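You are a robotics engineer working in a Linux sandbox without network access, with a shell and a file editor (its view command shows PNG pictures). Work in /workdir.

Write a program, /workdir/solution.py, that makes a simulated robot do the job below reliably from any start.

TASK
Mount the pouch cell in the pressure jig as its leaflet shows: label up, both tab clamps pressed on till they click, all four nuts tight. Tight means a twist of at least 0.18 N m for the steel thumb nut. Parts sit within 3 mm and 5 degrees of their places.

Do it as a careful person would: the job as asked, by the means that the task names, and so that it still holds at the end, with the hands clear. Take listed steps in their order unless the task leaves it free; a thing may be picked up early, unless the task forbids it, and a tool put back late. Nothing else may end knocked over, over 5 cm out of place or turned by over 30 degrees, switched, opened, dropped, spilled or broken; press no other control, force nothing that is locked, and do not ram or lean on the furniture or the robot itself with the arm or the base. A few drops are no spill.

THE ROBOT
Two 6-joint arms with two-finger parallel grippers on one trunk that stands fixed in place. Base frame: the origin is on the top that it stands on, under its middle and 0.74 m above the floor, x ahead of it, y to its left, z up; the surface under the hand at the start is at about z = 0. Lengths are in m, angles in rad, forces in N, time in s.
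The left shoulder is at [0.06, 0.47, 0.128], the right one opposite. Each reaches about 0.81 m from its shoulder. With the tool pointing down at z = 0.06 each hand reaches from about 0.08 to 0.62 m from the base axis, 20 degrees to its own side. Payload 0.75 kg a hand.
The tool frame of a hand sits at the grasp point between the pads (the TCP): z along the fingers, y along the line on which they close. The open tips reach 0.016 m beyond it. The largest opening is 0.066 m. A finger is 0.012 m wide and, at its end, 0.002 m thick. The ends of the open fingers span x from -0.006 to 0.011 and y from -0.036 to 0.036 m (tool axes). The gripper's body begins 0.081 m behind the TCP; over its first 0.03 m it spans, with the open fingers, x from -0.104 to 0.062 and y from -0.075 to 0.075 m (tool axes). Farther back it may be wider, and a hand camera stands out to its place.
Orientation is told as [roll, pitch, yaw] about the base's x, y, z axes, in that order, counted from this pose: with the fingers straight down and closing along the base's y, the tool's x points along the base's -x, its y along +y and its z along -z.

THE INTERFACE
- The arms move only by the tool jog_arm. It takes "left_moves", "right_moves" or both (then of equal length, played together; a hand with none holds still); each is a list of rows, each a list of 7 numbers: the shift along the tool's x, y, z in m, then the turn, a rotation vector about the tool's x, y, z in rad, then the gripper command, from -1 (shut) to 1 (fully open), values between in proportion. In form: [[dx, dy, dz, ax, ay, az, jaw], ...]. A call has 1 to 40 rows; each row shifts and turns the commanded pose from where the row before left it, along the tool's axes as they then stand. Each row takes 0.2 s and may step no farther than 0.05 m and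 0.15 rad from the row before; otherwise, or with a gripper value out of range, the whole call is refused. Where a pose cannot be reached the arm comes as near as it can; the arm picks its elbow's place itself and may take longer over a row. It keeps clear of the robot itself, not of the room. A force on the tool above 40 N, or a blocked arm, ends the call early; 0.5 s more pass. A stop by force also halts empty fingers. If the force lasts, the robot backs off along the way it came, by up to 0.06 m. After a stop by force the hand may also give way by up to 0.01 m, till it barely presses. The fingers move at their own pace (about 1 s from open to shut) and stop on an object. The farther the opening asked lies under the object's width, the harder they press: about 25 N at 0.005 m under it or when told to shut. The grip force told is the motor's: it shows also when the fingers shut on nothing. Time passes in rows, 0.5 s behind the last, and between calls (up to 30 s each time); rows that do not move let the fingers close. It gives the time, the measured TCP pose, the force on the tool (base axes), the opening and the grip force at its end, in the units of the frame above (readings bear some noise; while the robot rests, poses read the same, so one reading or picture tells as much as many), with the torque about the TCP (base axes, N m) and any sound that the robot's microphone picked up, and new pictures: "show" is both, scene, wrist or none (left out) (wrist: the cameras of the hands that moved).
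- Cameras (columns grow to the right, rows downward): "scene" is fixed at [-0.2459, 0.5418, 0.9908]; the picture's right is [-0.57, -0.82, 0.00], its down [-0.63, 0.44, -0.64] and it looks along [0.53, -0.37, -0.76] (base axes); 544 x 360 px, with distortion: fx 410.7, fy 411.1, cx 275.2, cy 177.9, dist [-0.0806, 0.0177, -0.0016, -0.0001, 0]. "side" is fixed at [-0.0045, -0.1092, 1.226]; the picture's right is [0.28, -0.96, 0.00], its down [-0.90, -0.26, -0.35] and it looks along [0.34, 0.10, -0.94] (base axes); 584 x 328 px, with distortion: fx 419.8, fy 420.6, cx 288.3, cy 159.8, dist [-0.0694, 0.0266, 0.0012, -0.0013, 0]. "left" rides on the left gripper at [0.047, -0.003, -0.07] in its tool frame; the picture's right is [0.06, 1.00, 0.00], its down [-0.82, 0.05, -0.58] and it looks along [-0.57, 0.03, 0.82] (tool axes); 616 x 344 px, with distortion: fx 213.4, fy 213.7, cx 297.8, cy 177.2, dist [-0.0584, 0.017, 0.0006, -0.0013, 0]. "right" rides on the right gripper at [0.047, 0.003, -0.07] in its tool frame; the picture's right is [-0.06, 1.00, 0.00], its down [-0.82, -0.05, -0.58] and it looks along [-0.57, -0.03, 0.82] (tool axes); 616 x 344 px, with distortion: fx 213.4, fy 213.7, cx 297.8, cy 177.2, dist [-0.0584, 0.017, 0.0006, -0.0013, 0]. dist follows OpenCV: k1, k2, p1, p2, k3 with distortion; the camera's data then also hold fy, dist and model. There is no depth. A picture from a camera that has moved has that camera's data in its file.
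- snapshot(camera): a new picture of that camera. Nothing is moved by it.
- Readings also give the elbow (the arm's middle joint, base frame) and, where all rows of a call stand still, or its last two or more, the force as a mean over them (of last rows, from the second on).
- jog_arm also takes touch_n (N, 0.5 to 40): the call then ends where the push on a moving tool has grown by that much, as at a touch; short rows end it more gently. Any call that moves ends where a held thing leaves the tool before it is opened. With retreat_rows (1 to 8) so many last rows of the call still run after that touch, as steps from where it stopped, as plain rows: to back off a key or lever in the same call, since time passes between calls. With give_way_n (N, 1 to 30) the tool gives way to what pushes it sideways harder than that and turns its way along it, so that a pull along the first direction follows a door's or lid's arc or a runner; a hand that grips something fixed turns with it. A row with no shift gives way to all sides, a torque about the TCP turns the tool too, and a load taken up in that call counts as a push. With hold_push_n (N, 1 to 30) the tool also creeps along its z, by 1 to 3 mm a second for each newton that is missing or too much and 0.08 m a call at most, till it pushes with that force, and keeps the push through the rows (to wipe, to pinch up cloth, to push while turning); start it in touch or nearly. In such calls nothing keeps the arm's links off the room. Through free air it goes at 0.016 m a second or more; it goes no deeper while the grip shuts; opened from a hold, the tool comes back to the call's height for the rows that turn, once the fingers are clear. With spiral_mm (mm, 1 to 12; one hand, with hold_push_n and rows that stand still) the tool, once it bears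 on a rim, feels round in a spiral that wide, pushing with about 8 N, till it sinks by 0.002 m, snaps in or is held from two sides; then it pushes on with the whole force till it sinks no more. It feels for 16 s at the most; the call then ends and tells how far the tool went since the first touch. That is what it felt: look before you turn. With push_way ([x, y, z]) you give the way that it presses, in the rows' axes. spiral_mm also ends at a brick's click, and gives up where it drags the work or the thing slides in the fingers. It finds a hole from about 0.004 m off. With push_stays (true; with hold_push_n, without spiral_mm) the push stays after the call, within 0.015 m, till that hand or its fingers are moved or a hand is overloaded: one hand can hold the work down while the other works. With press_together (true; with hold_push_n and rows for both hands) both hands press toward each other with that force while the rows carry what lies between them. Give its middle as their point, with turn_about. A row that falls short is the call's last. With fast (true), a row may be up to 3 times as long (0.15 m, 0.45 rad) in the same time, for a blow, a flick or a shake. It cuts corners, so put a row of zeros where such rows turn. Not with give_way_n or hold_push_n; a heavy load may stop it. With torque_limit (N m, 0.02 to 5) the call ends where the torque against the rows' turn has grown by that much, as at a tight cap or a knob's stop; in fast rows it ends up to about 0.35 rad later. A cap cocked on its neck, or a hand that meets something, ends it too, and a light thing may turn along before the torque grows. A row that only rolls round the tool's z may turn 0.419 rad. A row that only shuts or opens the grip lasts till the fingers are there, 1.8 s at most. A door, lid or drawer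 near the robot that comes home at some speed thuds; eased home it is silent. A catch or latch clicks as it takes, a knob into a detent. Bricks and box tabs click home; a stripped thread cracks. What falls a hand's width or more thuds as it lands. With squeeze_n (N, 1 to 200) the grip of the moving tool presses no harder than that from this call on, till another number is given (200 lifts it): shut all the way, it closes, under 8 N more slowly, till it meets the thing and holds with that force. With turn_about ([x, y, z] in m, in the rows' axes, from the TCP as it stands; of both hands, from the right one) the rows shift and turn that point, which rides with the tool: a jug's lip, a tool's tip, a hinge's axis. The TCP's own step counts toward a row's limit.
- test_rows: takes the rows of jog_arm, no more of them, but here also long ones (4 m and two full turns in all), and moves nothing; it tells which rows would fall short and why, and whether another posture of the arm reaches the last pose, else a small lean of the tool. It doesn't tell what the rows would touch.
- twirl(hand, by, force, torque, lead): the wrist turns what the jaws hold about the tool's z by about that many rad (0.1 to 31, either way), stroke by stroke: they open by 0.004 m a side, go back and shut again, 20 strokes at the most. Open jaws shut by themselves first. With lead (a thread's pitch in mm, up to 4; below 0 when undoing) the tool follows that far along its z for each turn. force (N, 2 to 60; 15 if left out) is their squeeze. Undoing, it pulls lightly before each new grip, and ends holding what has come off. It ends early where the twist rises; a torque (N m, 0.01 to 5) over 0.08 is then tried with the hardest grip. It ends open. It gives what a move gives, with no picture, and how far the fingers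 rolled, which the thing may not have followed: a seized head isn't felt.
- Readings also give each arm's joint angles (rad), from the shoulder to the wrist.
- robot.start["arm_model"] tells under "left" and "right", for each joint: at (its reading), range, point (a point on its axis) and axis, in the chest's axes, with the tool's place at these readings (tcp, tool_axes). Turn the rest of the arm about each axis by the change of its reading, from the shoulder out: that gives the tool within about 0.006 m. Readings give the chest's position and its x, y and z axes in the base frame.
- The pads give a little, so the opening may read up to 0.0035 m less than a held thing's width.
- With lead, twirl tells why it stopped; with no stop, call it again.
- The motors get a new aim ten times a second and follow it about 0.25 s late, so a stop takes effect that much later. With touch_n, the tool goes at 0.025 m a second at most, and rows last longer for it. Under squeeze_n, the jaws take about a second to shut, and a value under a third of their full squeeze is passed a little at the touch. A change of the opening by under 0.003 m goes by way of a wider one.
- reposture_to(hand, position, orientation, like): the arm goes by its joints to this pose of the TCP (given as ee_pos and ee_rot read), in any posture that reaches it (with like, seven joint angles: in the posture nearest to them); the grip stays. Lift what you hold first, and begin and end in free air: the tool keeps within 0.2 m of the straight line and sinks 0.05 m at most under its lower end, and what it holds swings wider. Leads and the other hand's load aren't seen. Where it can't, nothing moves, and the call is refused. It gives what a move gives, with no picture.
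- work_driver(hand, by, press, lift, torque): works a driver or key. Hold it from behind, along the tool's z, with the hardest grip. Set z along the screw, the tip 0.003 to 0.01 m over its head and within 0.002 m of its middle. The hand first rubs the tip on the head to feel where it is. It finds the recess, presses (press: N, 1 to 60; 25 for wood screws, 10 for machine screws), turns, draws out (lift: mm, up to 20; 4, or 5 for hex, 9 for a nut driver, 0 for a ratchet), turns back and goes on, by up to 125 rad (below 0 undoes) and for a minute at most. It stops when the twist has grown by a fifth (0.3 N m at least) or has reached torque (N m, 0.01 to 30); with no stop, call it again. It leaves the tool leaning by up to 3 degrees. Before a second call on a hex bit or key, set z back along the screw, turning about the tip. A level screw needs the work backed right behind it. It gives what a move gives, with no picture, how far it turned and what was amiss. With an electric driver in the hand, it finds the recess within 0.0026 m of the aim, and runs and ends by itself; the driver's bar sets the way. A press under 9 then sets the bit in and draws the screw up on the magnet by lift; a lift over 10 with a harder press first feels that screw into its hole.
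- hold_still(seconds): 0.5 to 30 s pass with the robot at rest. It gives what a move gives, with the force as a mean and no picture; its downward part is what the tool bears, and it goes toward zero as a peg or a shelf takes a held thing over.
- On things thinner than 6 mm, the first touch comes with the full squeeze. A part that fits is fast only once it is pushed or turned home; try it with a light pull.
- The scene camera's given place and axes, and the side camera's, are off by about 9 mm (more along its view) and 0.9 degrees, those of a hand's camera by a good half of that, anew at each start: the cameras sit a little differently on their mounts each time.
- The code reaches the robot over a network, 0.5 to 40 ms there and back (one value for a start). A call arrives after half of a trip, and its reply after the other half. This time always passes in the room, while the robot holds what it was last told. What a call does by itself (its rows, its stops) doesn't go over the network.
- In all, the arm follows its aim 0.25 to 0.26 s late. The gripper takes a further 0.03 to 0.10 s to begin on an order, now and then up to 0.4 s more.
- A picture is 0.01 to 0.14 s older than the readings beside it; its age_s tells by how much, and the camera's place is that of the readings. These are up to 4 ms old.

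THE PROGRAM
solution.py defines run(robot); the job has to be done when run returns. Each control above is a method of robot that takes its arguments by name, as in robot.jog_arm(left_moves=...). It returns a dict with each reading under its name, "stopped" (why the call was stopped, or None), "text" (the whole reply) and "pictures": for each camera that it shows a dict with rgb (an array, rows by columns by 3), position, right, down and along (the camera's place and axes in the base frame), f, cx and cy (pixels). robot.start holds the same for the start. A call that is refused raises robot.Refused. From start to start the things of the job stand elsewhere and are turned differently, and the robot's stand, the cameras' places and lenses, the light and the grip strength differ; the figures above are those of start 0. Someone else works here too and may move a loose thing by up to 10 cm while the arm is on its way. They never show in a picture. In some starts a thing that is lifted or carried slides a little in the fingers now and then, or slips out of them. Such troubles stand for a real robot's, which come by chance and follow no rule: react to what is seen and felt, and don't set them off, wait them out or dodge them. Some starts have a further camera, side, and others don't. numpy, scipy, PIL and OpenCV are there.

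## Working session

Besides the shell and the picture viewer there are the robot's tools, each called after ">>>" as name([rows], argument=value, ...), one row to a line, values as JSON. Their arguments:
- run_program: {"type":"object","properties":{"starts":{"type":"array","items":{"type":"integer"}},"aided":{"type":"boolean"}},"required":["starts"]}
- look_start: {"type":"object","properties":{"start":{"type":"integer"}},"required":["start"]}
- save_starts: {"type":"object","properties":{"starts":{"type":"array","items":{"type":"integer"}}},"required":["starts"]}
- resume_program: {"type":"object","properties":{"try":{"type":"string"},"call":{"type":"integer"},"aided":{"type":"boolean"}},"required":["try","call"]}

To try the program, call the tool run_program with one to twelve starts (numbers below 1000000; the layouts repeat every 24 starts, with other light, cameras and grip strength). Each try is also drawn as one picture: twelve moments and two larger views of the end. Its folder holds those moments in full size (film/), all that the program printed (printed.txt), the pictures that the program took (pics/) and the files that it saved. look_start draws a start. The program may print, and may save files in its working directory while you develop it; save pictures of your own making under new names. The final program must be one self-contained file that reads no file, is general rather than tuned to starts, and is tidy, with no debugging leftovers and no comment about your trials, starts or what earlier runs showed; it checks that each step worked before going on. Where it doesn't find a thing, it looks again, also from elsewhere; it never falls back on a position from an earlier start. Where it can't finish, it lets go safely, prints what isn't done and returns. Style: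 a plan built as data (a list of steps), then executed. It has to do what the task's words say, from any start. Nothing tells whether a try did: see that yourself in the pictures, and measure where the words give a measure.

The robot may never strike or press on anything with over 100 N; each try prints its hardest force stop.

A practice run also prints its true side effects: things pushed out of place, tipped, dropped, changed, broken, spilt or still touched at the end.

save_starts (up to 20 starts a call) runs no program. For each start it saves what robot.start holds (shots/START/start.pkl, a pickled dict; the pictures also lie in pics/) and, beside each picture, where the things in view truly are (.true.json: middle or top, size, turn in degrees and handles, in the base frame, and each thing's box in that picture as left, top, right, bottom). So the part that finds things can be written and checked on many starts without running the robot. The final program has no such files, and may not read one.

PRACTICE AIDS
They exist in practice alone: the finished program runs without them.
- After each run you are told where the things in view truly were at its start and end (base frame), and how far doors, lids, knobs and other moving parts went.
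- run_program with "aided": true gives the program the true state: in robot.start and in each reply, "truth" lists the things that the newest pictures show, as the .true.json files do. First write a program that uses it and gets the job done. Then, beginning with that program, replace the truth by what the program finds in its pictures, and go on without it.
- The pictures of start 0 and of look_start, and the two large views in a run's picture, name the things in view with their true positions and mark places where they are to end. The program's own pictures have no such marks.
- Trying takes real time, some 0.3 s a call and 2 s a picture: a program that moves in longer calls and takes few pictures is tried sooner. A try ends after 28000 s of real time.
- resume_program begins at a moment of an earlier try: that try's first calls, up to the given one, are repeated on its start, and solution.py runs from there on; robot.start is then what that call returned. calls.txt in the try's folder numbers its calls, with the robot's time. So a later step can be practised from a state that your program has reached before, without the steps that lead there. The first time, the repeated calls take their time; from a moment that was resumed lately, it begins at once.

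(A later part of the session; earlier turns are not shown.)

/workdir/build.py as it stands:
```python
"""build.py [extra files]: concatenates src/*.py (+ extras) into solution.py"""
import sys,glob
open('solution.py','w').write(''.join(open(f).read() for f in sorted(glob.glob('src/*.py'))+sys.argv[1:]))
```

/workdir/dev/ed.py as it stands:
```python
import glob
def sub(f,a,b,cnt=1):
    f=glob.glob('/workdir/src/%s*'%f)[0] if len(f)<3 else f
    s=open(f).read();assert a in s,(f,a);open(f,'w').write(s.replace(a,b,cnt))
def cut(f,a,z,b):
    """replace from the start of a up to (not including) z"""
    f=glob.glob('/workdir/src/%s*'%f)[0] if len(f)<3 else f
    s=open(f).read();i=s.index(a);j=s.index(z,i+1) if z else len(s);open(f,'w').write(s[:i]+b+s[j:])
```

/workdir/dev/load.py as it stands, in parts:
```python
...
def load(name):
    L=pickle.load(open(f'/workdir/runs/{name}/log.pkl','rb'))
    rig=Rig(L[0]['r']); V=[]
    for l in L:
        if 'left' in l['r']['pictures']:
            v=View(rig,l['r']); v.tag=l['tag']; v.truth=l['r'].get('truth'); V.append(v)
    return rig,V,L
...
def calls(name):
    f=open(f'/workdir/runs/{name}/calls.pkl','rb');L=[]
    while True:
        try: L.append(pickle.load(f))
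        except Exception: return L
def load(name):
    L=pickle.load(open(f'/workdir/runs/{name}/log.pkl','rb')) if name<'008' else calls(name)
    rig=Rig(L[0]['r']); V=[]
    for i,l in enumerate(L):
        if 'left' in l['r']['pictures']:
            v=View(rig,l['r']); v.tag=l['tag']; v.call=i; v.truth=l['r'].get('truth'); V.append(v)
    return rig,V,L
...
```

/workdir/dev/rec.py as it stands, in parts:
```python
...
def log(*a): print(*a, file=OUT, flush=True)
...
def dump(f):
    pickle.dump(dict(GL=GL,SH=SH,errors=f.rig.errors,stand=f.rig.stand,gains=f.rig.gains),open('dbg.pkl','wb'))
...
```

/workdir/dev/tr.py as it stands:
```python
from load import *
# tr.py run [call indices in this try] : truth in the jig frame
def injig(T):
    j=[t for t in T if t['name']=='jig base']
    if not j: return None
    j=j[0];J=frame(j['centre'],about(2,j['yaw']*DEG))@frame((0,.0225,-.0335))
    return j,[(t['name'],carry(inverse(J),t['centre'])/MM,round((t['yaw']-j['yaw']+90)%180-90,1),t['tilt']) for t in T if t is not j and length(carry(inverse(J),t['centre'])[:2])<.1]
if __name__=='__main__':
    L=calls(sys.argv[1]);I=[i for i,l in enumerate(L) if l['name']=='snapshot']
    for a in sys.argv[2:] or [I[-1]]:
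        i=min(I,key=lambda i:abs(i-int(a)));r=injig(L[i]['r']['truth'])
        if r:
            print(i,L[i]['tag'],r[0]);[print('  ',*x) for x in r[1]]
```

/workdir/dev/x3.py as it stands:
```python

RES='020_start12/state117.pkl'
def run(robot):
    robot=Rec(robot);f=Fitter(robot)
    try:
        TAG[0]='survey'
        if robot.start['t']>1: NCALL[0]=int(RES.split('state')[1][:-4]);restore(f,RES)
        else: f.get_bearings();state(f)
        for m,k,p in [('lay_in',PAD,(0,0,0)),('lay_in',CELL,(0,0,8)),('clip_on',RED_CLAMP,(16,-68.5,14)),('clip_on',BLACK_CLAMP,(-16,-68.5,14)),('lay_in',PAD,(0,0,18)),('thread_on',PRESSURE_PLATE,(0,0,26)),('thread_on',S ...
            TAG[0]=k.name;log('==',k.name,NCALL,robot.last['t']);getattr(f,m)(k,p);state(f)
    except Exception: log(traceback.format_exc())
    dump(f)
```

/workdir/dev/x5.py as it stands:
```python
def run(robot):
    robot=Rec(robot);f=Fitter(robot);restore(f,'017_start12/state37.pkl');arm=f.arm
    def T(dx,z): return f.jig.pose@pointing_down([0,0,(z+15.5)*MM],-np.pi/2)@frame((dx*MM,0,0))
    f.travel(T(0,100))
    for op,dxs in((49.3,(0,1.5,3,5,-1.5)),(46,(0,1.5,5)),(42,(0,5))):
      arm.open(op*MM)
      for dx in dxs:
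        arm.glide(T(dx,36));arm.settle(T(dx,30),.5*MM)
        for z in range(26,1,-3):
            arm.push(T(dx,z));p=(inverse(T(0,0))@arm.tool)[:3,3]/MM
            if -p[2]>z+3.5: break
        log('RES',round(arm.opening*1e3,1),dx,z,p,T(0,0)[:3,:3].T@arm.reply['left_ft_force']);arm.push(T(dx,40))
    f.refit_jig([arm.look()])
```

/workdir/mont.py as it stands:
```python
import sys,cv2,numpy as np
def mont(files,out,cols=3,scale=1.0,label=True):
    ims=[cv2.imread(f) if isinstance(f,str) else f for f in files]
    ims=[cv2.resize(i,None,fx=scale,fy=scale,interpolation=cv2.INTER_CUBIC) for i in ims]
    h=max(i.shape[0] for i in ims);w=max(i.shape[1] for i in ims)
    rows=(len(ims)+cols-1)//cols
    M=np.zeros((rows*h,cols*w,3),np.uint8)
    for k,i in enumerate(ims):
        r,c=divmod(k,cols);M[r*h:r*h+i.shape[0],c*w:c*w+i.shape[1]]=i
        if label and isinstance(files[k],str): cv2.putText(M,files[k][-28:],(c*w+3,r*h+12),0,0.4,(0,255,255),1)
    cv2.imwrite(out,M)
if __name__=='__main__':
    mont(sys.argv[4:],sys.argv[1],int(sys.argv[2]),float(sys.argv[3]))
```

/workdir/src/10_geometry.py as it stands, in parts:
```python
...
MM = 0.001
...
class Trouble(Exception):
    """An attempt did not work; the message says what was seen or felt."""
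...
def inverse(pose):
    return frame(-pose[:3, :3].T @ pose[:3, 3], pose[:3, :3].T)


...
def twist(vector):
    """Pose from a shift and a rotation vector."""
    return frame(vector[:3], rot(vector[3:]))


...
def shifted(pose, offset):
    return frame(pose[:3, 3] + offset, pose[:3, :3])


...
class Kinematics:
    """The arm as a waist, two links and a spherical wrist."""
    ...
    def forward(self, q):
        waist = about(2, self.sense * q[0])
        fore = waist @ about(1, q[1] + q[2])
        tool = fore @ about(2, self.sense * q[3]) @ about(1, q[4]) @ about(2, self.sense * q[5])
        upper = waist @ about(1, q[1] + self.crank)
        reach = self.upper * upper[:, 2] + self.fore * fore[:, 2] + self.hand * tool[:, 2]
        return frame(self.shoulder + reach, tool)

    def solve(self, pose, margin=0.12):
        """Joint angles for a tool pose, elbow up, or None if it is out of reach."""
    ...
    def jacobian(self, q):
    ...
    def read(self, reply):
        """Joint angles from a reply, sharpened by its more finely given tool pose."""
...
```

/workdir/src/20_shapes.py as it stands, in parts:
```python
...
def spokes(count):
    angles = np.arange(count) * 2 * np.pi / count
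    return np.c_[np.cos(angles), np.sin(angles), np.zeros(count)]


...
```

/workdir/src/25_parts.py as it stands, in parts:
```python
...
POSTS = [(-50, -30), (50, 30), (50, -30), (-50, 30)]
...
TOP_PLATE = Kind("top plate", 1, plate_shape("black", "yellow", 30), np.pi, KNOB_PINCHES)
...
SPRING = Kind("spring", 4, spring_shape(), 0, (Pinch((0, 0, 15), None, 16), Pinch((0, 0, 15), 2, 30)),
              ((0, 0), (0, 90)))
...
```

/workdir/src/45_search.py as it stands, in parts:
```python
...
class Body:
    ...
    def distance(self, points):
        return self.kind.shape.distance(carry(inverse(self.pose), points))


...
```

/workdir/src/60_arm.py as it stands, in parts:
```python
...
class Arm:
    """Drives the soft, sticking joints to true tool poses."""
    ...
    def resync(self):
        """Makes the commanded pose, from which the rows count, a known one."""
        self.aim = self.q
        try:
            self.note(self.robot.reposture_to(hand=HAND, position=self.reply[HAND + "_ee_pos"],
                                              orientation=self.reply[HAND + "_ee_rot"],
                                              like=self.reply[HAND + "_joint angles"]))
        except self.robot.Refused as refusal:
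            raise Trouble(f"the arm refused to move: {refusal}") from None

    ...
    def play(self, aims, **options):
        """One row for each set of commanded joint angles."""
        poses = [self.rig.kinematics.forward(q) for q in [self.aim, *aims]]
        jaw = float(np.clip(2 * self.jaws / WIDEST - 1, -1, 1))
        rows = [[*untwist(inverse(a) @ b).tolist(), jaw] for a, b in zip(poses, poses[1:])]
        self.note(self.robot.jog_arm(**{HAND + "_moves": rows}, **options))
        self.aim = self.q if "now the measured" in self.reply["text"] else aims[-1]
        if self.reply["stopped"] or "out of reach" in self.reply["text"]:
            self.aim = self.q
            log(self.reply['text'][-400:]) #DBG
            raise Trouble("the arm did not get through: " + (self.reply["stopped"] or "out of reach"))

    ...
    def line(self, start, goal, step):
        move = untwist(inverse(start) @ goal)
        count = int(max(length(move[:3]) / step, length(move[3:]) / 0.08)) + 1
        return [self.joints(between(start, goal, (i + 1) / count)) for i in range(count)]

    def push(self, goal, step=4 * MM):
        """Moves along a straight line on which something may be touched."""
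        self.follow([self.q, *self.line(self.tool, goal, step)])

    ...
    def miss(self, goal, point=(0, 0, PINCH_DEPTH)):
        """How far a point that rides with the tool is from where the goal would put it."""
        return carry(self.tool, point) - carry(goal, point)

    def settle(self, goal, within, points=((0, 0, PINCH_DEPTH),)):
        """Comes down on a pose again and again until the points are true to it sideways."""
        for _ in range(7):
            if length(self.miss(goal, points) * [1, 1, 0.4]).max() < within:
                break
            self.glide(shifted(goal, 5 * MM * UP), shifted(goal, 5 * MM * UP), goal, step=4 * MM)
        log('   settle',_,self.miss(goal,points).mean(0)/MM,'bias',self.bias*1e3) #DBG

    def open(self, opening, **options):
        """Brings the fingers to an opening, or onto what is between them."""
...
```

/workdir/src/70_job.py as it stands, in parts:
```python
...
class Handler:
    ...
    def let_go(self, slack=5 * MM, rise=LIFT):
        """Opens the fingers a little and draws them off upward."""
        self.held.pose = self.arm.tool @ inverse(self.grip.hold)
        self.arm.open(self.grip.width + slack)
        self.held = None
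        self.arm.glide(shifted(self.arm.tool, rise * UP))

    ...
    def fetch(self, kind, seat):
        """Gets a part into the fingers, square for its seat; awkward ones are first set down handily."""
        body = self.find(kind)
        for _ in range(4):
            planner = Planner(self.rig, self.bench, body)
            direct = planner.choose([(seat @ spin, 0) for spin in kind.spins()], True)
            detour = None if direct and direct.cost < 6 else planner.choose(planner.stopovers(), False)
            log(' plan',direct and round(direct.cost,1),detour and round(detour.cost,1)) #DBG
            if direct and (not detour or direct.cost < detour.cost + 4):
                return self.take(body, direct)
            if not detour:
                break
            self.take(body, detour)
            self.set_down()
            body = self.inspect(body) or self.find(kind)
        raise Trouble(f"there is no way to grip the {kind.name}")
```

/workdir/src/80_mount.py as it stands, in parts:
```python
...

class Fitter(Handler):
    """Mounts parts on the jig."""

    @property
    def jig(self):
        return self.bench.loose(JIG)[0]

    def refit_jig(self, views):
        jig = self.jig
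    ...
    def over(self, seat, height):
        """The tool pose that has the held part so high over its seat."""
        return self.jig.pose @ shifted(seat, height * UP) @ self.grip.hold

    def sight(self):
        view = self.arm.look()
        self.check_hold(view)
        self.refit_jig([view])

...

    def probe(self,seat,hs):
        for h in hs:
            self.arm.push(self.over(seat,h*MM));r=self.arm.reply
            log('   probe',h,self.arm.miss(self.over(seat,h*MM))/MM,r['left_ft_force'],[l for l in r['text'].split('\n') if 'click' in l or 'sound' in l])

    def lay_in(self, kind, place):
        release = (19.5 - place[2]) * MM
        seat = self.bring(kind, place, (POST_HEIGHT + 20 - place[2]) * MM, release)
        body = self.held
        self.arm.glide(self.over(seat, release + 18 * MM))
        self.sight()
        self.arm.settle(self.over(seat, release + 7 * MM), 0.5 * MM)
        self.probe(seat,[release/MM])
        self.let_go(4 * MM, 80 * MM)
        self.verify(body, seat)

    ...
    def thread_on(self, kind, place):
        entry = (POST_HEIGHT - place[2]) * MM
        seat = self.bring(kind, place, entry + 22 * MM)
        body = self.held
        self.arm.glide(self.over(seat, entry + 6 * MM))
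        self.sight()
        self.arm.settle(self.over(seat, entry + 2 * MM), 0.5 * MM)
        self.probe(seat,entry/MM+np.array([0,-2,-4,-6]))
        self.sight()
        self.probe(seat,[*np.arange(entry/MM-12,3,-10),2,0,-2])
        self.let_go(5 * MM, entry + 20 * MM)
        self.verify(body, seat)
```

View /workdir/v/a.png

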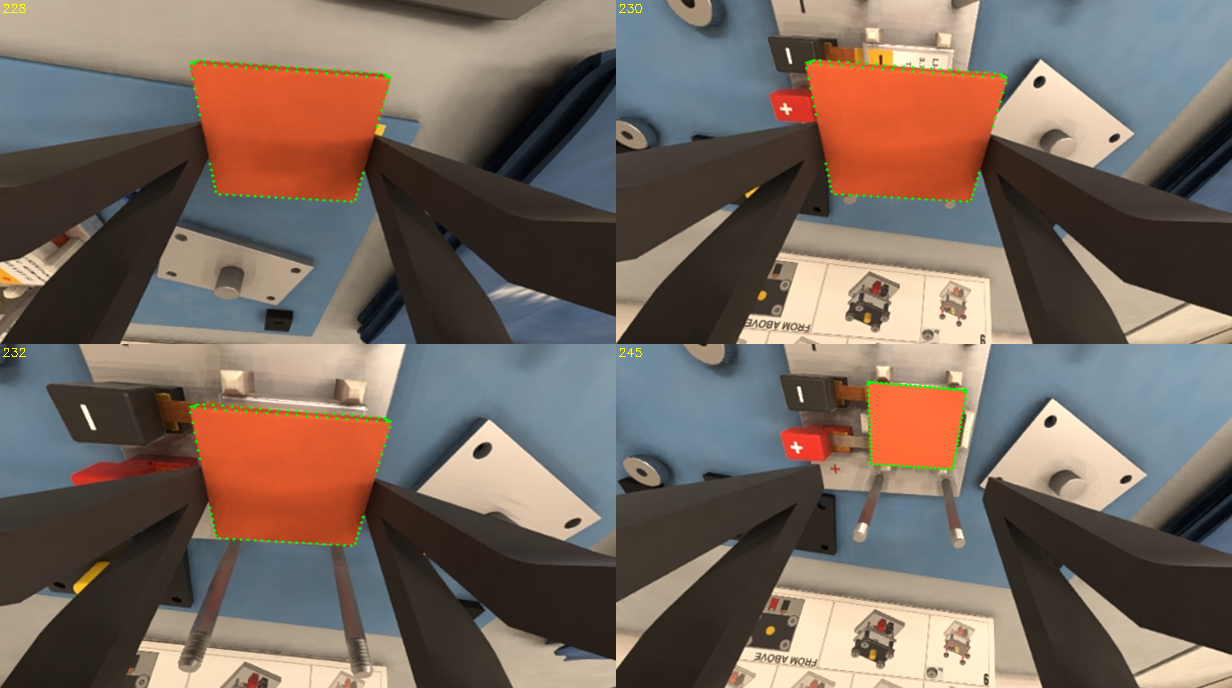

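```bash
cd /workdir && ls runs/021_start12/*.pkl; cat > dev/e1.py <<'EOF'
from ed import *
cut('80','    def probe','    def lay_in','''    def enter(self, seat, mouth, depth):
        """Lowers the held part by some depth into the mouth of its seat; from the rim it lifts and tries beside."""
        for nudge in NUDGES:
            aimed = shifted(seat, nudge)
            self.arm.settle(self.over(aimed, mouth + 2 * MM), 0.6 * MM)
            self.arm.push(self.over(aimed, mouth - depth))
            log('   enter',nudge[:2]/MM,self.arm.miss(self.over(seat, mouth - depth))/MM,self.arm.reply['left_ft_force']) #DBG
            if self.height_over(seat) < mouth - depth / 2:
                return
            self.arm.push(self.over(seat, mouth + 6 * MM))
            self.sight()
        raise Trouble(f"the {self.held.kind.name} does not go onto its seat")

    def height_over(self, seat):
        return (inverse(self.jig.pose @ seat) @ self.arm.tool @ inverse(self.grip.hold))[2, 3]

    def probe(self,seat,hs):
        for h in hs:
            self.arm.push(self.over(seat,h*MM));r=self.arm.reply
            log('   probe',h,self.arm.miss(self.over(seat,h*MM))/MM,r['left_ft_force'],[l for l in r['text'].split('\\n') if 'heard' in l])

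''')
cut('80','        self.arm.settle(self.over(seat, entry + 2','        self.let_go(5 * MM, entry','''        self.enter(seat, entry, 5 * MM)
        self.probe(seat,[4,0,-1.5])
''')
sub('80','class Fitter','''NUDGES = MM * np.vstack([np.zeros((2, 3)), 0.7 * spokes(4), 1.4 * spokes(6)])


class Fitter''')
sub('60','range(7)','range(4)')
sub('dev/x3.py',"('thread_on',SPRING,(-50,-30,34))","*[('thread_on',SPRING,(*p,34.5)) for p in POSTS],('thread_on',TOP_PLATE,(0,0,64.5))")
EOF
python dev/e1.py; sed -i "s#^RES=.*#RES='021_start12/state328.pkl'#" dev/x3.py; python build.py dev/rec.py dev/x3.py
```

```text
runs/021_start12/calls.pkl
runs/021_start12/dbg.pkl
runs/021_start12/state163.pkl
runs/021_start12/state211.pkl
runs/021_start12/state245.pkl
runs/021_start12/state289.pkl
runs/021_start12/state328.pkl
```

>>> resume_program(try="021_start12", call=328, aided=true)

```text
start 12: the program ran to its end; ended at 542 s after 75 calls; force stops 0; side effects: pj spring1 is still touched; picture: runs/022_start12/film.png
truly, at the start (base frame, m): jig base middle [0.346, 0.228, 0.056], turned 8.0 degrees; silicone pad middle [0.131, 0.223, 0.004], turned 117.0 degrees; silicone pad middle [0.212, 0.427, 0.01], turned 5.0 degrees; pouch cell middle [0.122, 0.339, 0.005], turned 16.0 degrees; pressure plate middle [0.368, 0.393, 0.02], turned -108.0 degrees; black top plate middle [0.475, 0.12, 0.021], turned -90.0 degrees; blue spring middle [0.261, 0.351, 0.021], turned 144.0 degrees; blue spring middle [0.391, -0.012, 0.021], turned -24.0 degrees; blue spring middle [0.526, -0.07, 0.021], turned -37.0 degrees; blue spring middle [0.4, -0.076, 0.021], turned -117.0 degrees; black tab clamp middle [0.338, -0.074, 0.016], turned 47.0 degrees; red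 tab clamp middle [0.511, 0.381, 0.016], turned 64.0 degrees; steel thumb nut middle [0.153, 0.099, 0.007], turned 138.0 degrees; steel thumb nut middle [0.261, -0.068, 0.013], turned -125.0 degrees; steel thumb nut middle [0.438, 0.009, 0.013], turned -141.0 degrees; steel thumb nut middle [0.323, 0.101, 0.013], turned -100.0 degrees
truly, at the end (base frame, m): jig base middle [0.346, 0.228, 0.056], turned 8.0 degrees; silicone pad middle [0.344, 0.249, 0.044], turned 8.0 degrees; pouch cell middle [0.345, 0.232, 0.035], turned 8.0 degrees; pressure plate middle [0.344, 0.25, 0.061], turned -172.0 degrees; black top plate middle [0.475, 0.12, 0.021], turned -90.0 degrees; blue spring middle [0.298, 0.213, 0.071], turned 134.0 degrees; blue spring middle [0.392, -0.013, 0.065], turned -24.0 degrees; blue spring middle [0.526, -0.07, 0.021], turned -37.0 degrees; blue spring middle [0.389, 0.286, 0.071], turned -90.0 degrees; black tab clamp middle [0.337, 0.18, 0.04], turned 8.0 degrees; red tab clamp middle [0.37, 0.176, 0.04], turned 8.0 degrees; steel thumb nut middle [0.153, 0.099, 0.007], turned 138.0 degrees; steel thumb nut middle [0.261, -0.068, 0.013], turned -125.0 degrees; steel thumb nut middle [0.438, 0.009, 0.013], turned -141.0 degrees; steel thumb nut middle [0.323, 0.101, 0.013], turned -100.0 degrees; grey t-shirt middle [0.37, -0.468, 0.03], its own corners (two of the hem, then the upper outer ends) [[0.424, -0.538, 0.005], [0.407, -0.556, 0.006], [0.341, -0.51, 0.005], [0.358, -0.532, 0.005]], the middle of its top edge [0.337, -0.41, 0.032], 14% lying open
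```

```bash
cd /workdir; ./lg 022_start12 | grep -v 'confirm\|jig \['; ls runs/022_start12/*.pkl;python dev/tr.py 022_start12
```

```text
== spring [328] 437.1
 inspect spring [389.7 -84.9  21.5] moved [0.2 0.2 0.3] lean 0 score 0.56
 plan None 0.5
   settle 3 [-1.1  0.9 -3.3] bias [-1.9 -0.7  6.6 -7.2 -4.4 -4.8]
  closed 15.1 12.0N
  hold [0.1 0.2 0.4] [-0.  1.  0.] 0.58 open 15.1
  hold [ 0.1 -0.1  0.1] [ 0.2 -0.2  0. ] 0.59 open 15.1
 inspect spring [169.4  -0.2  15.5] moved [-0.1 -0.2 -0.5] lean 0 score 0.65
 plan 0.0 None
   settle 2 [-0.3 -0.2 -1. ] bias [-1.4  1.8  2.3 -5.9 -1.5 -4.3]
  closed 14.8 19.9N
  hold [ 0.1 -0.5  0.6] [ 0.  -0.7  0. ] 0.72 open 14.8
  hold [-0.  -0.   0.4] [-0.2 -0.6  0. ] 0.61 open 14.8
  hold [-0.2  0.1  0.2] [0.1 0.  0. ] 0.65 open 14.8
   settle 2 [-0.2  0.1 -0.5] bias [-0.3  2.2  1.3 -4.4 -2.4 -2. ]
   enter [0. 0.] [-0.6  0.3  0.7] [-2.2, 0.3, -2.3]
   probe 4 [-0.5  0.7  1.9] [-1.8, 1.1, -0.3] []
   probe 0 [-0.2  0.5  1.5] [-1.2, 0.7, -0.2] []
   probe -1.5 [0.3 0.2 2.6] [-1.4, -0.1, 2.8] []
 VERIFY [0.1 0.  0.6] [0.5 0.4 0. ] 0.59
== spring [384] 517.9
 inspect spring [381.8 -20.9  21.4] moved [0.2 0.1 0. ] lean 0 score 0.58
 plan 1.5 None
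   settle 3 [ 0.8 -0.8 -0.8] bias [ -1.8  -0.9  13.8 -14.3  -9.5  -4.3]
  closed 14.9 19.8N
  hold [0.2 0.9 1.7] [-0.   0.3 -0. ] 0.75 open 14.9
<run_path>.Trouble: the arm does not reach the pose it needs
runs/022_start12/calls.pkl
runs/022_start12/dbg.pkl
runs/022_start12/state384.pkl
75 spring {'name': 'jig base', 'centre': [0.346, 0.228, 0.056], 'size': [0.13, 0.135, 0.099], 'yaw': 8.0, 'tilt': 0, 'foot_top_z': [0.006, 0.105]}
   silicone pad [ 1.1 -0.4  3.5] 0.0 0
   silicone pad [ 0.9 -1.4 21.5] 0.0 0
   pouch cell [ -0.4 -18.4  12.5] 0.0 0
   pressure plate [ 1.1 -0.4 38.5] 0.0 0
   blue spring [-49.6 -30.7  48.5] -54.0 0
   blue spring [50.7 29.  48.5] 82.0 0
   black tab clamp [-15.6 -68.8  17.5] 0.0 1
   red tab clamp [ 16.5 -77.3  17.5] 0.0 0
```

```bash
cd /workdir && tail -18 runs/022_start12/log.txt | cut -c1-150; cat dev/a3.py dev/gl.py; python - <<'EOF'
import sys;sys.path.insert(0,'dev')
from load import *
D=pickle.load(open('runs/022_start12/dbg.pkl','rb'))
for n,m,b,q,t in D['GL']: print(n,t,m*1e3,b*1e3,np.round(q,2).tolist())
EOF
```

```text
  closed 14.9 19.8N
  hold [0.2 0.9 1.7] [-0.   0.3 -0. ] 0.75 open 14.9
Traceback (most recent call last):
  File "solution.py", line 1581, in run
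    TAG[0]=k.name;log('==',k.name,NCALL,robot.last['t']);getattr(f,m)(k,p);state(f)
                                                         ~~~~~~~~~~~~^^^^^
  File "solution.py", line 1536, in thread_on
    seat = self.bring(kind, place, entry + 22 * MM)
  File "solution.py", line 1479, in bring
    self.travel(self.over(seat, height))
    ~~~~~~~~~~~^^^^^^^^^^^^^^^^^^^^^^^^^
  File "solution.py", line 1322, in travel
    across = np.linspace(self.arm.joints(up[-1]), self.arm.joints(down[0]), 25)
                         ~~~~~~~~~~~~~~~^^^^^^^^
  File "solution.py", line 1167, in joints
    raise Trouble("the arm does not reach the pose it needs")
<run_path>.Trouble: the arm does not reach the pose it needs

from sfm import *
H=X(np.array([47.29,-2.81,-70.07,-489.9,-461.9,1459.5])/1000)
G=dict(off=[0.05]*6,he=[.005]*3+[.01]*3,sag=[.05]*6,base=[.003]*3+[.01]*3,link=([.002]*3+[.01]*3)*5,gain=[.02]*6,ecc=[.02]*12,back=[.01]*6,intr=[.02,.02,.02,.02],view=None)
def run(name,groups,show=True):
    d=pickle.load(open(f'v/sfm_{name}.pkl','rb'));L=d['L'];k=Kin(L[0]['r'],'left');n=len(L)
    Q=np.array([k.ik(c@np.linalg.inv(H),np.array(l['r']['left_joint angles'])[IDX]) for c,l in zip(d['C0'],L)])
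    SG=np.zeros((n,6))
    for i in range(1,n): SG[i]=np.where(abs(Q[i]-Q[i-1])>0.015,np.sign(Q[i]-Q[i-1]),SG[i-1])
    TG=[]
    for q in Q:
        T=np.eye(4);A=[];P=[];M=[]
        com=[k.pt[0],(k.pt[1]+2*k.pt[2])/3,(k.pt[2]+k.pt[3])/2,(k.pt[3]+k.pt[4])/2,k.pt[4]+0.05*k.T0[:3,2],k.T0[:3,3]-0.11*k.T0[:3,2]];m=[0,.8,.32,.41,.11,.6]
        for i in range(6):
            A.append(T[:3,:3]@k.ax[i]);P.append(T[:3,:3]@k.pt[i]+T[:3,3]);R=rv(k.ax[i]*(q[i]-k.at[i]));T=T@TF(R,k.pt[i]-R@k.pt[i]);M.append(T[:3,:3]@com[i]+T[:3,3])
        TG.append([sum(A[i]@np.cross(M[j]-P[i],[0,0,-9.81*m[j]]) for j in range(i,6)) for i in range(6)])
    TG=np.array(TG)
    sig={g:np.array(G[g] if g!='view' else ([.0005]*3+[.002]*3)*n) for g in groups};sl={};o=0
    for g in groups: sl[g]=slice(o,o+len(sig[g]));o+=len(sig[g])
    sg=np.concatenate([sig[g] for g in groups])
    def cams(th):
        v={g:th[sl[g]] for g in groups};q=Q+v['off']
        if 'sag' in v:q=q+TG*v['sag']
        if 'gain' in v:q=q+(Q-Q.mean(0))*v['gain']
        if 'ecc' in v:q=q+np.sin(Q)*v['ecc'][:6]+np.cos(Q)*v['ecc'][6:]
        if 'back' in v:q=q-SG*v['back']
        T=np.tile(X(v['base']) if 'base' in v else np.eye(4),(n,1,1))
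        for i in range(6):
            R=rv(k.ax[i]*(q[:,i]-k.at[i])[:,None]);M=np.tile(np.eye(4),(n,1,1));M[:,:3,:3]=R;M[:,:3,3]=k.pt[i]-R@k.pt[i]
            if i and 'link' in v:
                e=v['link'][6*i-6:6*i];R=rv(e[3:]);T=T@TF(R,k.pt[i]-R@k.pt[i]+e[:3])
            T=T@M
        T=T@k.T0@H@X(v['he'])
        if 'view' in v:
            e=v['view'].reshape(n,6);T[:,:3,3]+=e[:,:3];T[:,:3,:3]=rv(e[:,3:])@T[:,:3,:3]
        return T
    vi,pi,x0=d['vi'],d['pi'],d['x'];ok=(np.bincount(pi)[pi]>=3)&(d['cnt'][vi]>12);vi,pi,x0=vi[ok],pi[ok],x0[ok];P=d['P'].copy();th=np.zeros(o)
    for it in range(14):
        C=cams(th);Jt=np.zeros((n,6,o))
        for a in range(o):
            t=th.copy();t[a]+=1e-5;C2=cams(t);Jt[:,:,a]=np.c_[C2[:,:3,3]-C[:,:3,3],lg(C2[:,:3,:3]@C[:,:3,:3].transpose(0,2,1))]/1e-5
        R=C[vi,:3,:3];dd=P[pi]-C[vi,:3,3];Y=np.einsum('nji,nj->ni',R,dd);z=np.maximum(Y[:,2],0.03)
        B=np.stack([x0,x0*0+[1,0],x0*0+[0,1],x0*(x0**2).sum(1)[:,None]],2);x=x0+(B@th[sl['intr']] if 'intr' in sl else 0)
        r=(Y[:,:2]/z[:,None]-x)*213
        Jp=np.zeros((len(x),2,3));Jp[:,0,0]=Jp[:,1,1]=1/z;Jp[:,:,2]=-Y[:,:2]/z[:,None]**2;Jp=213*Jp@R.transpose(0,2,1)
        Jc=np.concatenate([-Jp,np.cross(Jp,dd[:,None])],2)@Jt[vi]
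        if 'intr' in sl: Jc[:,:,sl['intr']]=-213*B
        s=max(0.5,10*0.6**it);w=1/np.sqrt(1+(r**2).sum(1)/s**2)/s
        rows=np.arange(2*len(x)).reshape(-1,2,1)+np.zeros(3,int);cols=(3*pi[:,None]+np.arange(3))[:,None]+np.zeros((2,1),int)
        J=sp.hstack([sp.csr_matrix((Jc*w[:,None,None]).reshape(-1,o)),sp.csr_matrix(((Jp*w[:,None,None]).ravel(),(rows.ravel(),cols.ravel())),shape=(2*len(x),P.size))]).tocsr()
        pw=np.r_[1/sg,np.full(P.size,1.)]**2;A=(J.T@J).toarray()+np.diag(pw)
        st=np.linalg.solve(A,-J.T@(r*w[:,None]).ravel()-pw*np.r_[th,np.zeros(P.size)]);th+=st[:o];P+=st[o:].reshape(-1,3)
    e=np.linalg.norm(r,axis=1);print(name,groups,'med %.3f cost %.0f'%(np.median(e),np.log(1+e**2/.25).sum()+((th/sg)**2).sum()))
    if show:
        sd=np.sqrt(np.diag(np.linalg.inv(A))[:o])
        for g in groups:
            if g=='view': print(g,th[sl[g]].reshape(-1,6)[d['cnt']>30].std(0)*1000)
            else: print('  ',g,th[sl[g]]*1000,'+-',sd[sl[g]]*1000)
    return d,C,P,th
if __name__=='__main__':
    b=['off','he']
    for g in (b,b+['sag'],b+['sag','link'],b+['sag','gain'],b+['sag','ecc'],b+['sag','back'],b+['sag','intr'],b+['sag','view'],b+['sag','link','gain','ecc','back','intr']): run('006_start9',g,False)
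    for s in (0,9,16): run(f'006_start{s}',b+['sag','back','gain','intr'])
from load import *
D=pickle.load(open(f'runs/{sys.argv[1]}/dbg.pkl','rb'))
for s,g,q,l,c,free,t in D['GL'][int(sys.argv[2]):int(sys.argv[3])]: print('%.0f'%t,c,'want',(g-s)*1e3,'lead',l*1e3,'err',(q-g)*1e3)
1 449.1 [ 2.7 -0.4  0.5] [-1.   1.1  0.7  0.3 -1.7 -6.4] [1.0, 0.99, 0.58, 0.06, 1.25, -0.37]
1 450.7 [ 1.8  0.6 -1. ] [-2.8  1.4  0.3  0.2 -0.8 -6.2] [1.0, 0.99, 0.65, 0.06, 1.18, -0.38]
3 452.5 [-0.9  1.7 -3.9] [-4.1  1.   1.  -0.2 -0.  -5.9] [1.0, 0.99, 0.67, 0.06, 1.17, -0.37]
3 454.7 [-0.7 -0.1 -1.3] [-3.5 -0.2  3.7 -2.2 -1.5 -6.2] [1.0, 1.0, 0.65, 0.06, 1.18, -0.38]
3 456.6 [-0.7  0.3  0.3] [-3.  -0.   4.6 -3.2 -2.2 -5.4] [1.0, 1.0, 0.64, 0.06, 1.19, -0.37]
3 458.5 [-1.1  0.9 -3.3] [-2.6 -0.1  4.3 -5.1 -2.9 -4.4] [1.0, 1.0, 0.66, 0.06, 1.18, -0.37]
1 463.3 [ 1.1 -1.6  6.1] [-1.9 -0.7  6.6 -7.2 -4.4 -4.8] [1.0, 1.01, 0.49, 0.05, 1.33, -0.35]
1 468.4 [ 0.1 -1.4  1.2] [-2.6  0.4  2.4 -7.  -3.8 -4.1] [1.3, 0.39, 1.77, 0.1, 0.66, -0.38]
1 473.2 [ 0.1  1.  -4. ] [-2.7  1.3  1.5 -6.2 -2.9 -4. ] [1.3, 0.34, 1.73, 0.08, 0.76, -0.35]
1 484.6 [-0.1 -2.3  2.8] [-2.8  0.7  4.3 -7.7 -3.2 -5.1] [1.34, 0.55, 1.37, -0.06, 1.22, -0.02]
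1 486.1 [-1.1  1.6  1.1] [-2.7  2.2  2.3 -6.7 -2.8 -5.3] [1.34, 0.57, 1.42, -0.06, 1.16, -0.02]
3 487.9 [-0.3 -0.8 -0.1] [-1.9  1.1  1.5 -6.7 -2.5 -5.4] [1.34, 0.58, 1.42, -0.06, 1.15, -0.02]
3 489.9 [-0.3 -0.2 -1. ] [-1.7  1.6  1.6 -6.1 -1.9 -5.1] [1.34, 0.58, 1.42, -0.06, 1.15, -0.02]
1 494.8 [-0.   1.3 -4.4] [-1.4  1.8  2.3 -5.9 -1.5 -4.3] [1.34, 0.54, 1.37, -0.06, 1.24, -0.02]
1 501.5 [-1.1 -0.9  4.5] [-1.4  0.9  5.4 -8.  -2.  -4.6] [0.54, 0.12, 1.73, -0.06, 1.31, -0.14]
3 503.6 [-0.3 -1.3  1.9] [-0.6  1.5  2.3 -6.3 -1.1 -3.7] [0.54, 0.13, 1.73, -0.05, 1.29, -0.14]
3 505.3 [-0.2  0.1 -0.5] [-0.4  2.3  0.9 -5.2 -1.9 -2.6] [0.53, 0.13, 1.74, -0.05, 1.28, -0.14]
1 516.2 [-0.7  1.  -0.8] [-0.3  2.2  1.3 -4.4 -2.4 -2. ] [0.53, 0.11, 1.7, -0.05, 1.34, -0.14]
1 528.5 [  0.4   0.  -11.9] [ 0.2  1.5  1.9 -4.3 -3.2 -2.5] [0.98, 1.03, 0.5, -0.06, 1.62, 2.28]
1 529.8 [-0.1  1.1 -4.5] [-0.2  1.5 10.2 -6.3 -4.8 -2.3] [0.98, 1.02, 0.57, -0.06, 1.57, 2.28]
3 531.9 [0.9 0.8 1.3] [-0.2  0.9 13.3 -8.4 -6.4 -3. ] [0.98, 1.02, 0.56, -0.06, 1.57, 2.28]
3 533.6 [0.2 1.4 0.9] [-0.9  0.4 12.4 -9.7 -7.3 -2.8] [0.98, 1.02, 0.56, -0.06, 1.57, 2.28]
3 535.6 [ 0.1  1.5 -2.1] [ -1.1  -0.5  11.8 -11.8  -8.7  -3.3] [0.99, 1.02, 0.58, -0.06, 1.56, 2.28]
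3 537.5 [ 0.8 -0.8 -0.8] [ -1.2  -1.5  13.3 -14.1  -9.5  -4. ] [0.99, 1.02, 0.58, -0.06, 1.55, 2.28]
1 542.5 [ 0.7 -0.7  6.2] [ -1.8  -0.9  13.8 -14.3  -9.5  -4.3] [0.99, 1.05, 0.35, -0.06, 1.73, 2.28]
```

```bash
cd /workdir && cat > dev/am.py <<'EOF'
from load import *
def moves(n,prev=None):
    L=calls(n);k=Kinematics(L[0]['r']);out=[];q=k.read(L[0]['r'])
    P=k.forward(pickle.load(open('runs/'+prev,'rb'))['aim']) if prev else None
    for l in L[1:]:
        if l['name']=='snapshot':continue
        q1=k.read(l['r'])
        if l['name']=='reposture_to': P=k.forward(q)
        elif l['name']!='jog_arm' or l['r']['stopped'] or 'out of reach' in l['r']['text']: P=None
        elif P is not None:
            A=[k.solve(P,-1)]
            for r in l['kw']['left_moves']: P=P@twist(np.array(r[:6]));A.append(k.solve(P,-1))
            if all(a is not None for a in A): out.append(dict(q0=q,A=np.array(A),q1=q1,fast=l['kw'].get('fast'),F=l['r']['left_ft_force'],tag=l['tag'],t=l['r']['t'],run=n))
        q=q1
    return k,out
if __name__=='__main__':
    M=[]
    for n,p in [('017_start12',None),('019_start12','017_start12/state37.pkl'),('020_start12','019_start12/state64.pkl'),('021_start12','020_start12/state117.pkl'),('022_start12','021_start12/state328.pkl'),('016_start8',None),('016_start18',None)]:
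        k,o=moves(n,p);M+=o;print(n,len(o))
    pickle.dump(M,open('v/moves.pkl','wb'))
    im=np.full((900,1500,3),255,np.uint8)
    for m in M:
        if len(m['A'])<4 or abs(m['F'][2])>4 and not m['fast']: continue
        q=m['q1'];r=k.distance(k.forward(q)[:3,3]-.12*k.forward(q)[:3,2]);last=m['A'][-2];d=m['A'][-2]-m['A'][-1]
        for j in range(6):
            if abs(d[j])<.9*Arm.STICKING[j]:continue
            x=int(j%3*500+r/.7*480);y=int(j//3*450+225-(q[j]-last[j])*1e3*5)
            cv2.circle(im,(x,y),2 if not m['fast'] else 4,(0,0,255) if d[j]>0 else (255,0,0),-1 if not m['fast'] else 1)
    for j in range(6):
        for v in range(-40,41,10): y=j//3*450+225-v*5;cv2.line(im,(j%3*500,y),(j%3*500+480,y),(0,0,0) if v==0 else (210,210,210));cv2.putText(im,str(v),(j%3*500,y),0,.4,0)
    cv2.imwrite('v/a.png',im)
EOF
python dev/am.py
```

```text
017_start12 34
019_start12 18
020_start12 55
021_start12 162
022_start12 52
016_start8 18
016_start18 18
```

View /workdir/v/a.png

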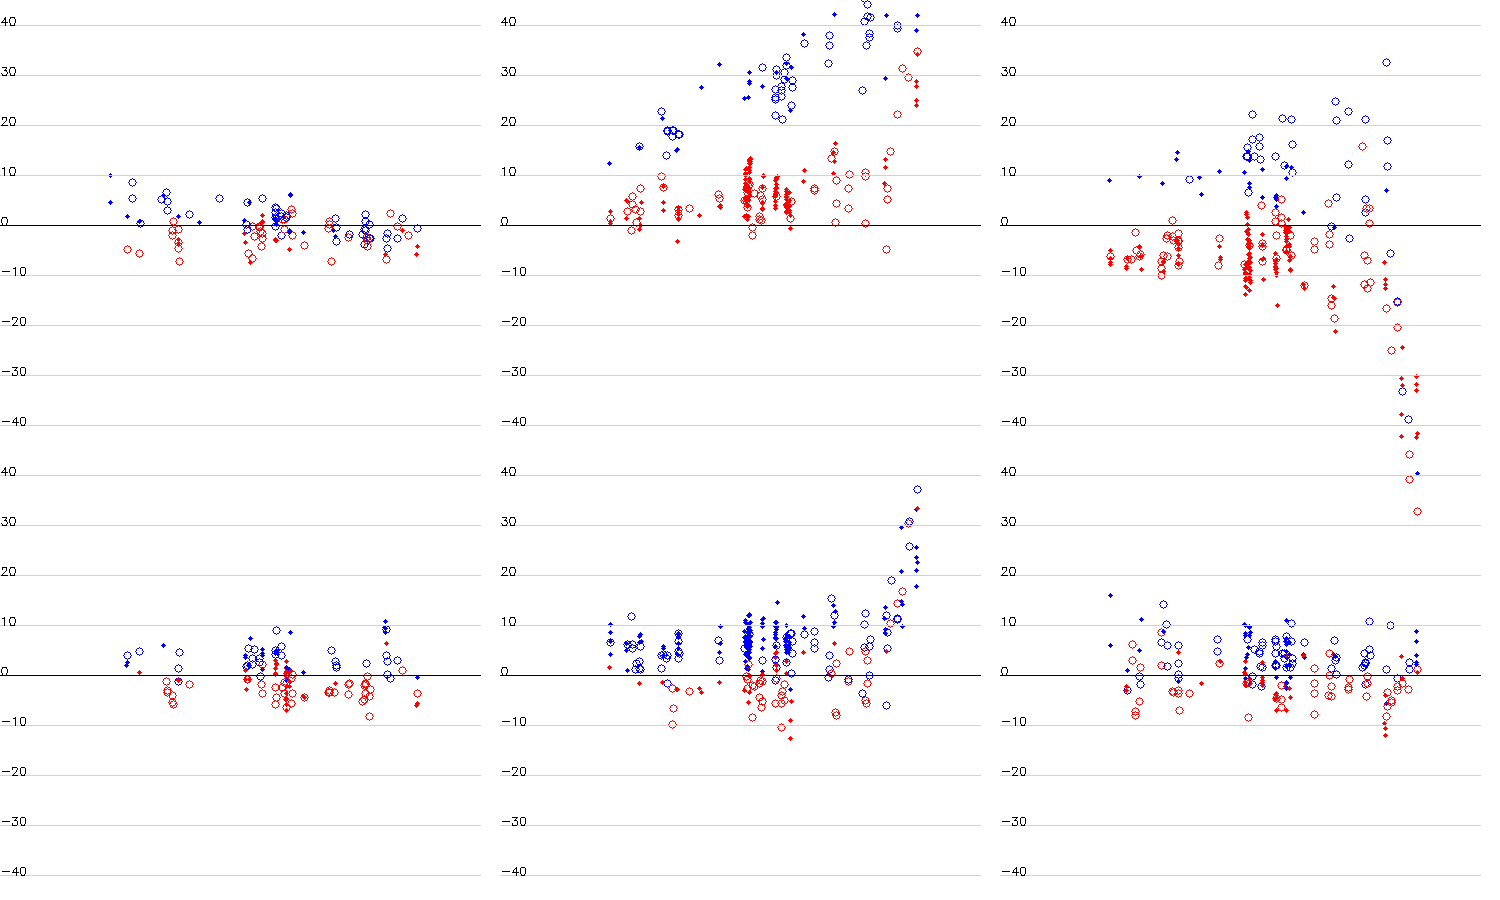

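```bash
cd /workdir && cat > dev/am2.py <<'EOF'
from load import *
from scipy.optimize import least_squares
M=pickle.load(open('v/moves.pkl','rb'));k=Kinematics(calls('017_start12')[0]['r'])
M=[m for m in M if 'start12' in m['run'] and len(m['A'])>=4 and (abs(m['F'][2])<4 or m['fast']) and np.abs(m['A'][-1]-m['A'][-2]).max()>1e-3]
for m in M:
    q=m['q1'];T=k.forward(q);m['r']=k.distance(T[:3,3]-.12*T[:3,2]);m['e']=m['r']-k.upper*np.sin(q[1]+k.crank);m['J']=k.jacobian(q);m['T']=T;m['Ji']=np.linalg.inv(m['J'])
def res(p):
    o=[]
    for m in M:
        sag=np.array([0,p[0]+p[1]*m['r'],p[2]+p[3]*m['e'],0,p[4],0]);f=np.array([p[5],p[6]+p[7]*m['r'],p[8]+p[9]*m['e'],p[10],p[11],p[12]])
        off=m['Ji']@np.r_[p[13:16]+np.cross(p[16:19],m['T'][:3,3]-[.36,.34,.3])+m['T'][:3,:3]@p[19:22],p[16:19]]
        q=m['q0']*1e3
        for a in m['A']*1e3: q=np.clip(q,a+off+sag-abs(f),a+off+sag+abs(f))
        o.append(m['J']@(m['q1']*1e3-q))
    return np.array(o)
p0=np.r_[0,40,0,15,1,1.7,2,25,3,10,2,3.5,2,np.zeros(9)]
s=least_squares(lambda p:np.r_[(res(p)*[1,1,1,.25,.25,.25]).ravel(),(p-p0)/10],p0,loss='soft_l1')
print(s.x);R=res(s.x);F=np.array([bool(m['fast']) for m in M]);print(R[F].std(0),R[~F].std(0),np.diff(R[~F],axis=0).std(0)/1.41)
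im=np.full((900,1500,3),255,np.uint8)
for j in range(6):
    cv2.line(im,(0,j*150+75),(1500,j*150+75),0)
    for m,r in zip(M,R): cv2.circle(im,(int(m['t']*2.7),int(j*150+75-r[j]*(20 if j<3 else 5))),3 if m['fast'] else 2,(255,0,0) if m['fast'] else (0,0,255),-1)
cv2.imwrite('v/a.png',im)
EOF
python dev/am2.py
```

```text
[-2.2 45.2  3.9 24.5 -2.9  2.8 -2.5 34.6  8.9 -2.5  3.   3.7  2.8  1.  -0.7  1.6 -1.1  0.5  3.1 -0.1 -0.1  0.4]
[0.9 1.  0.9 2.3 2.  3.2] [0.6 0.9 1.1 2.9 2.9 3.1] [0.5 0.6 0.8 2.  2.2 2.3]
```

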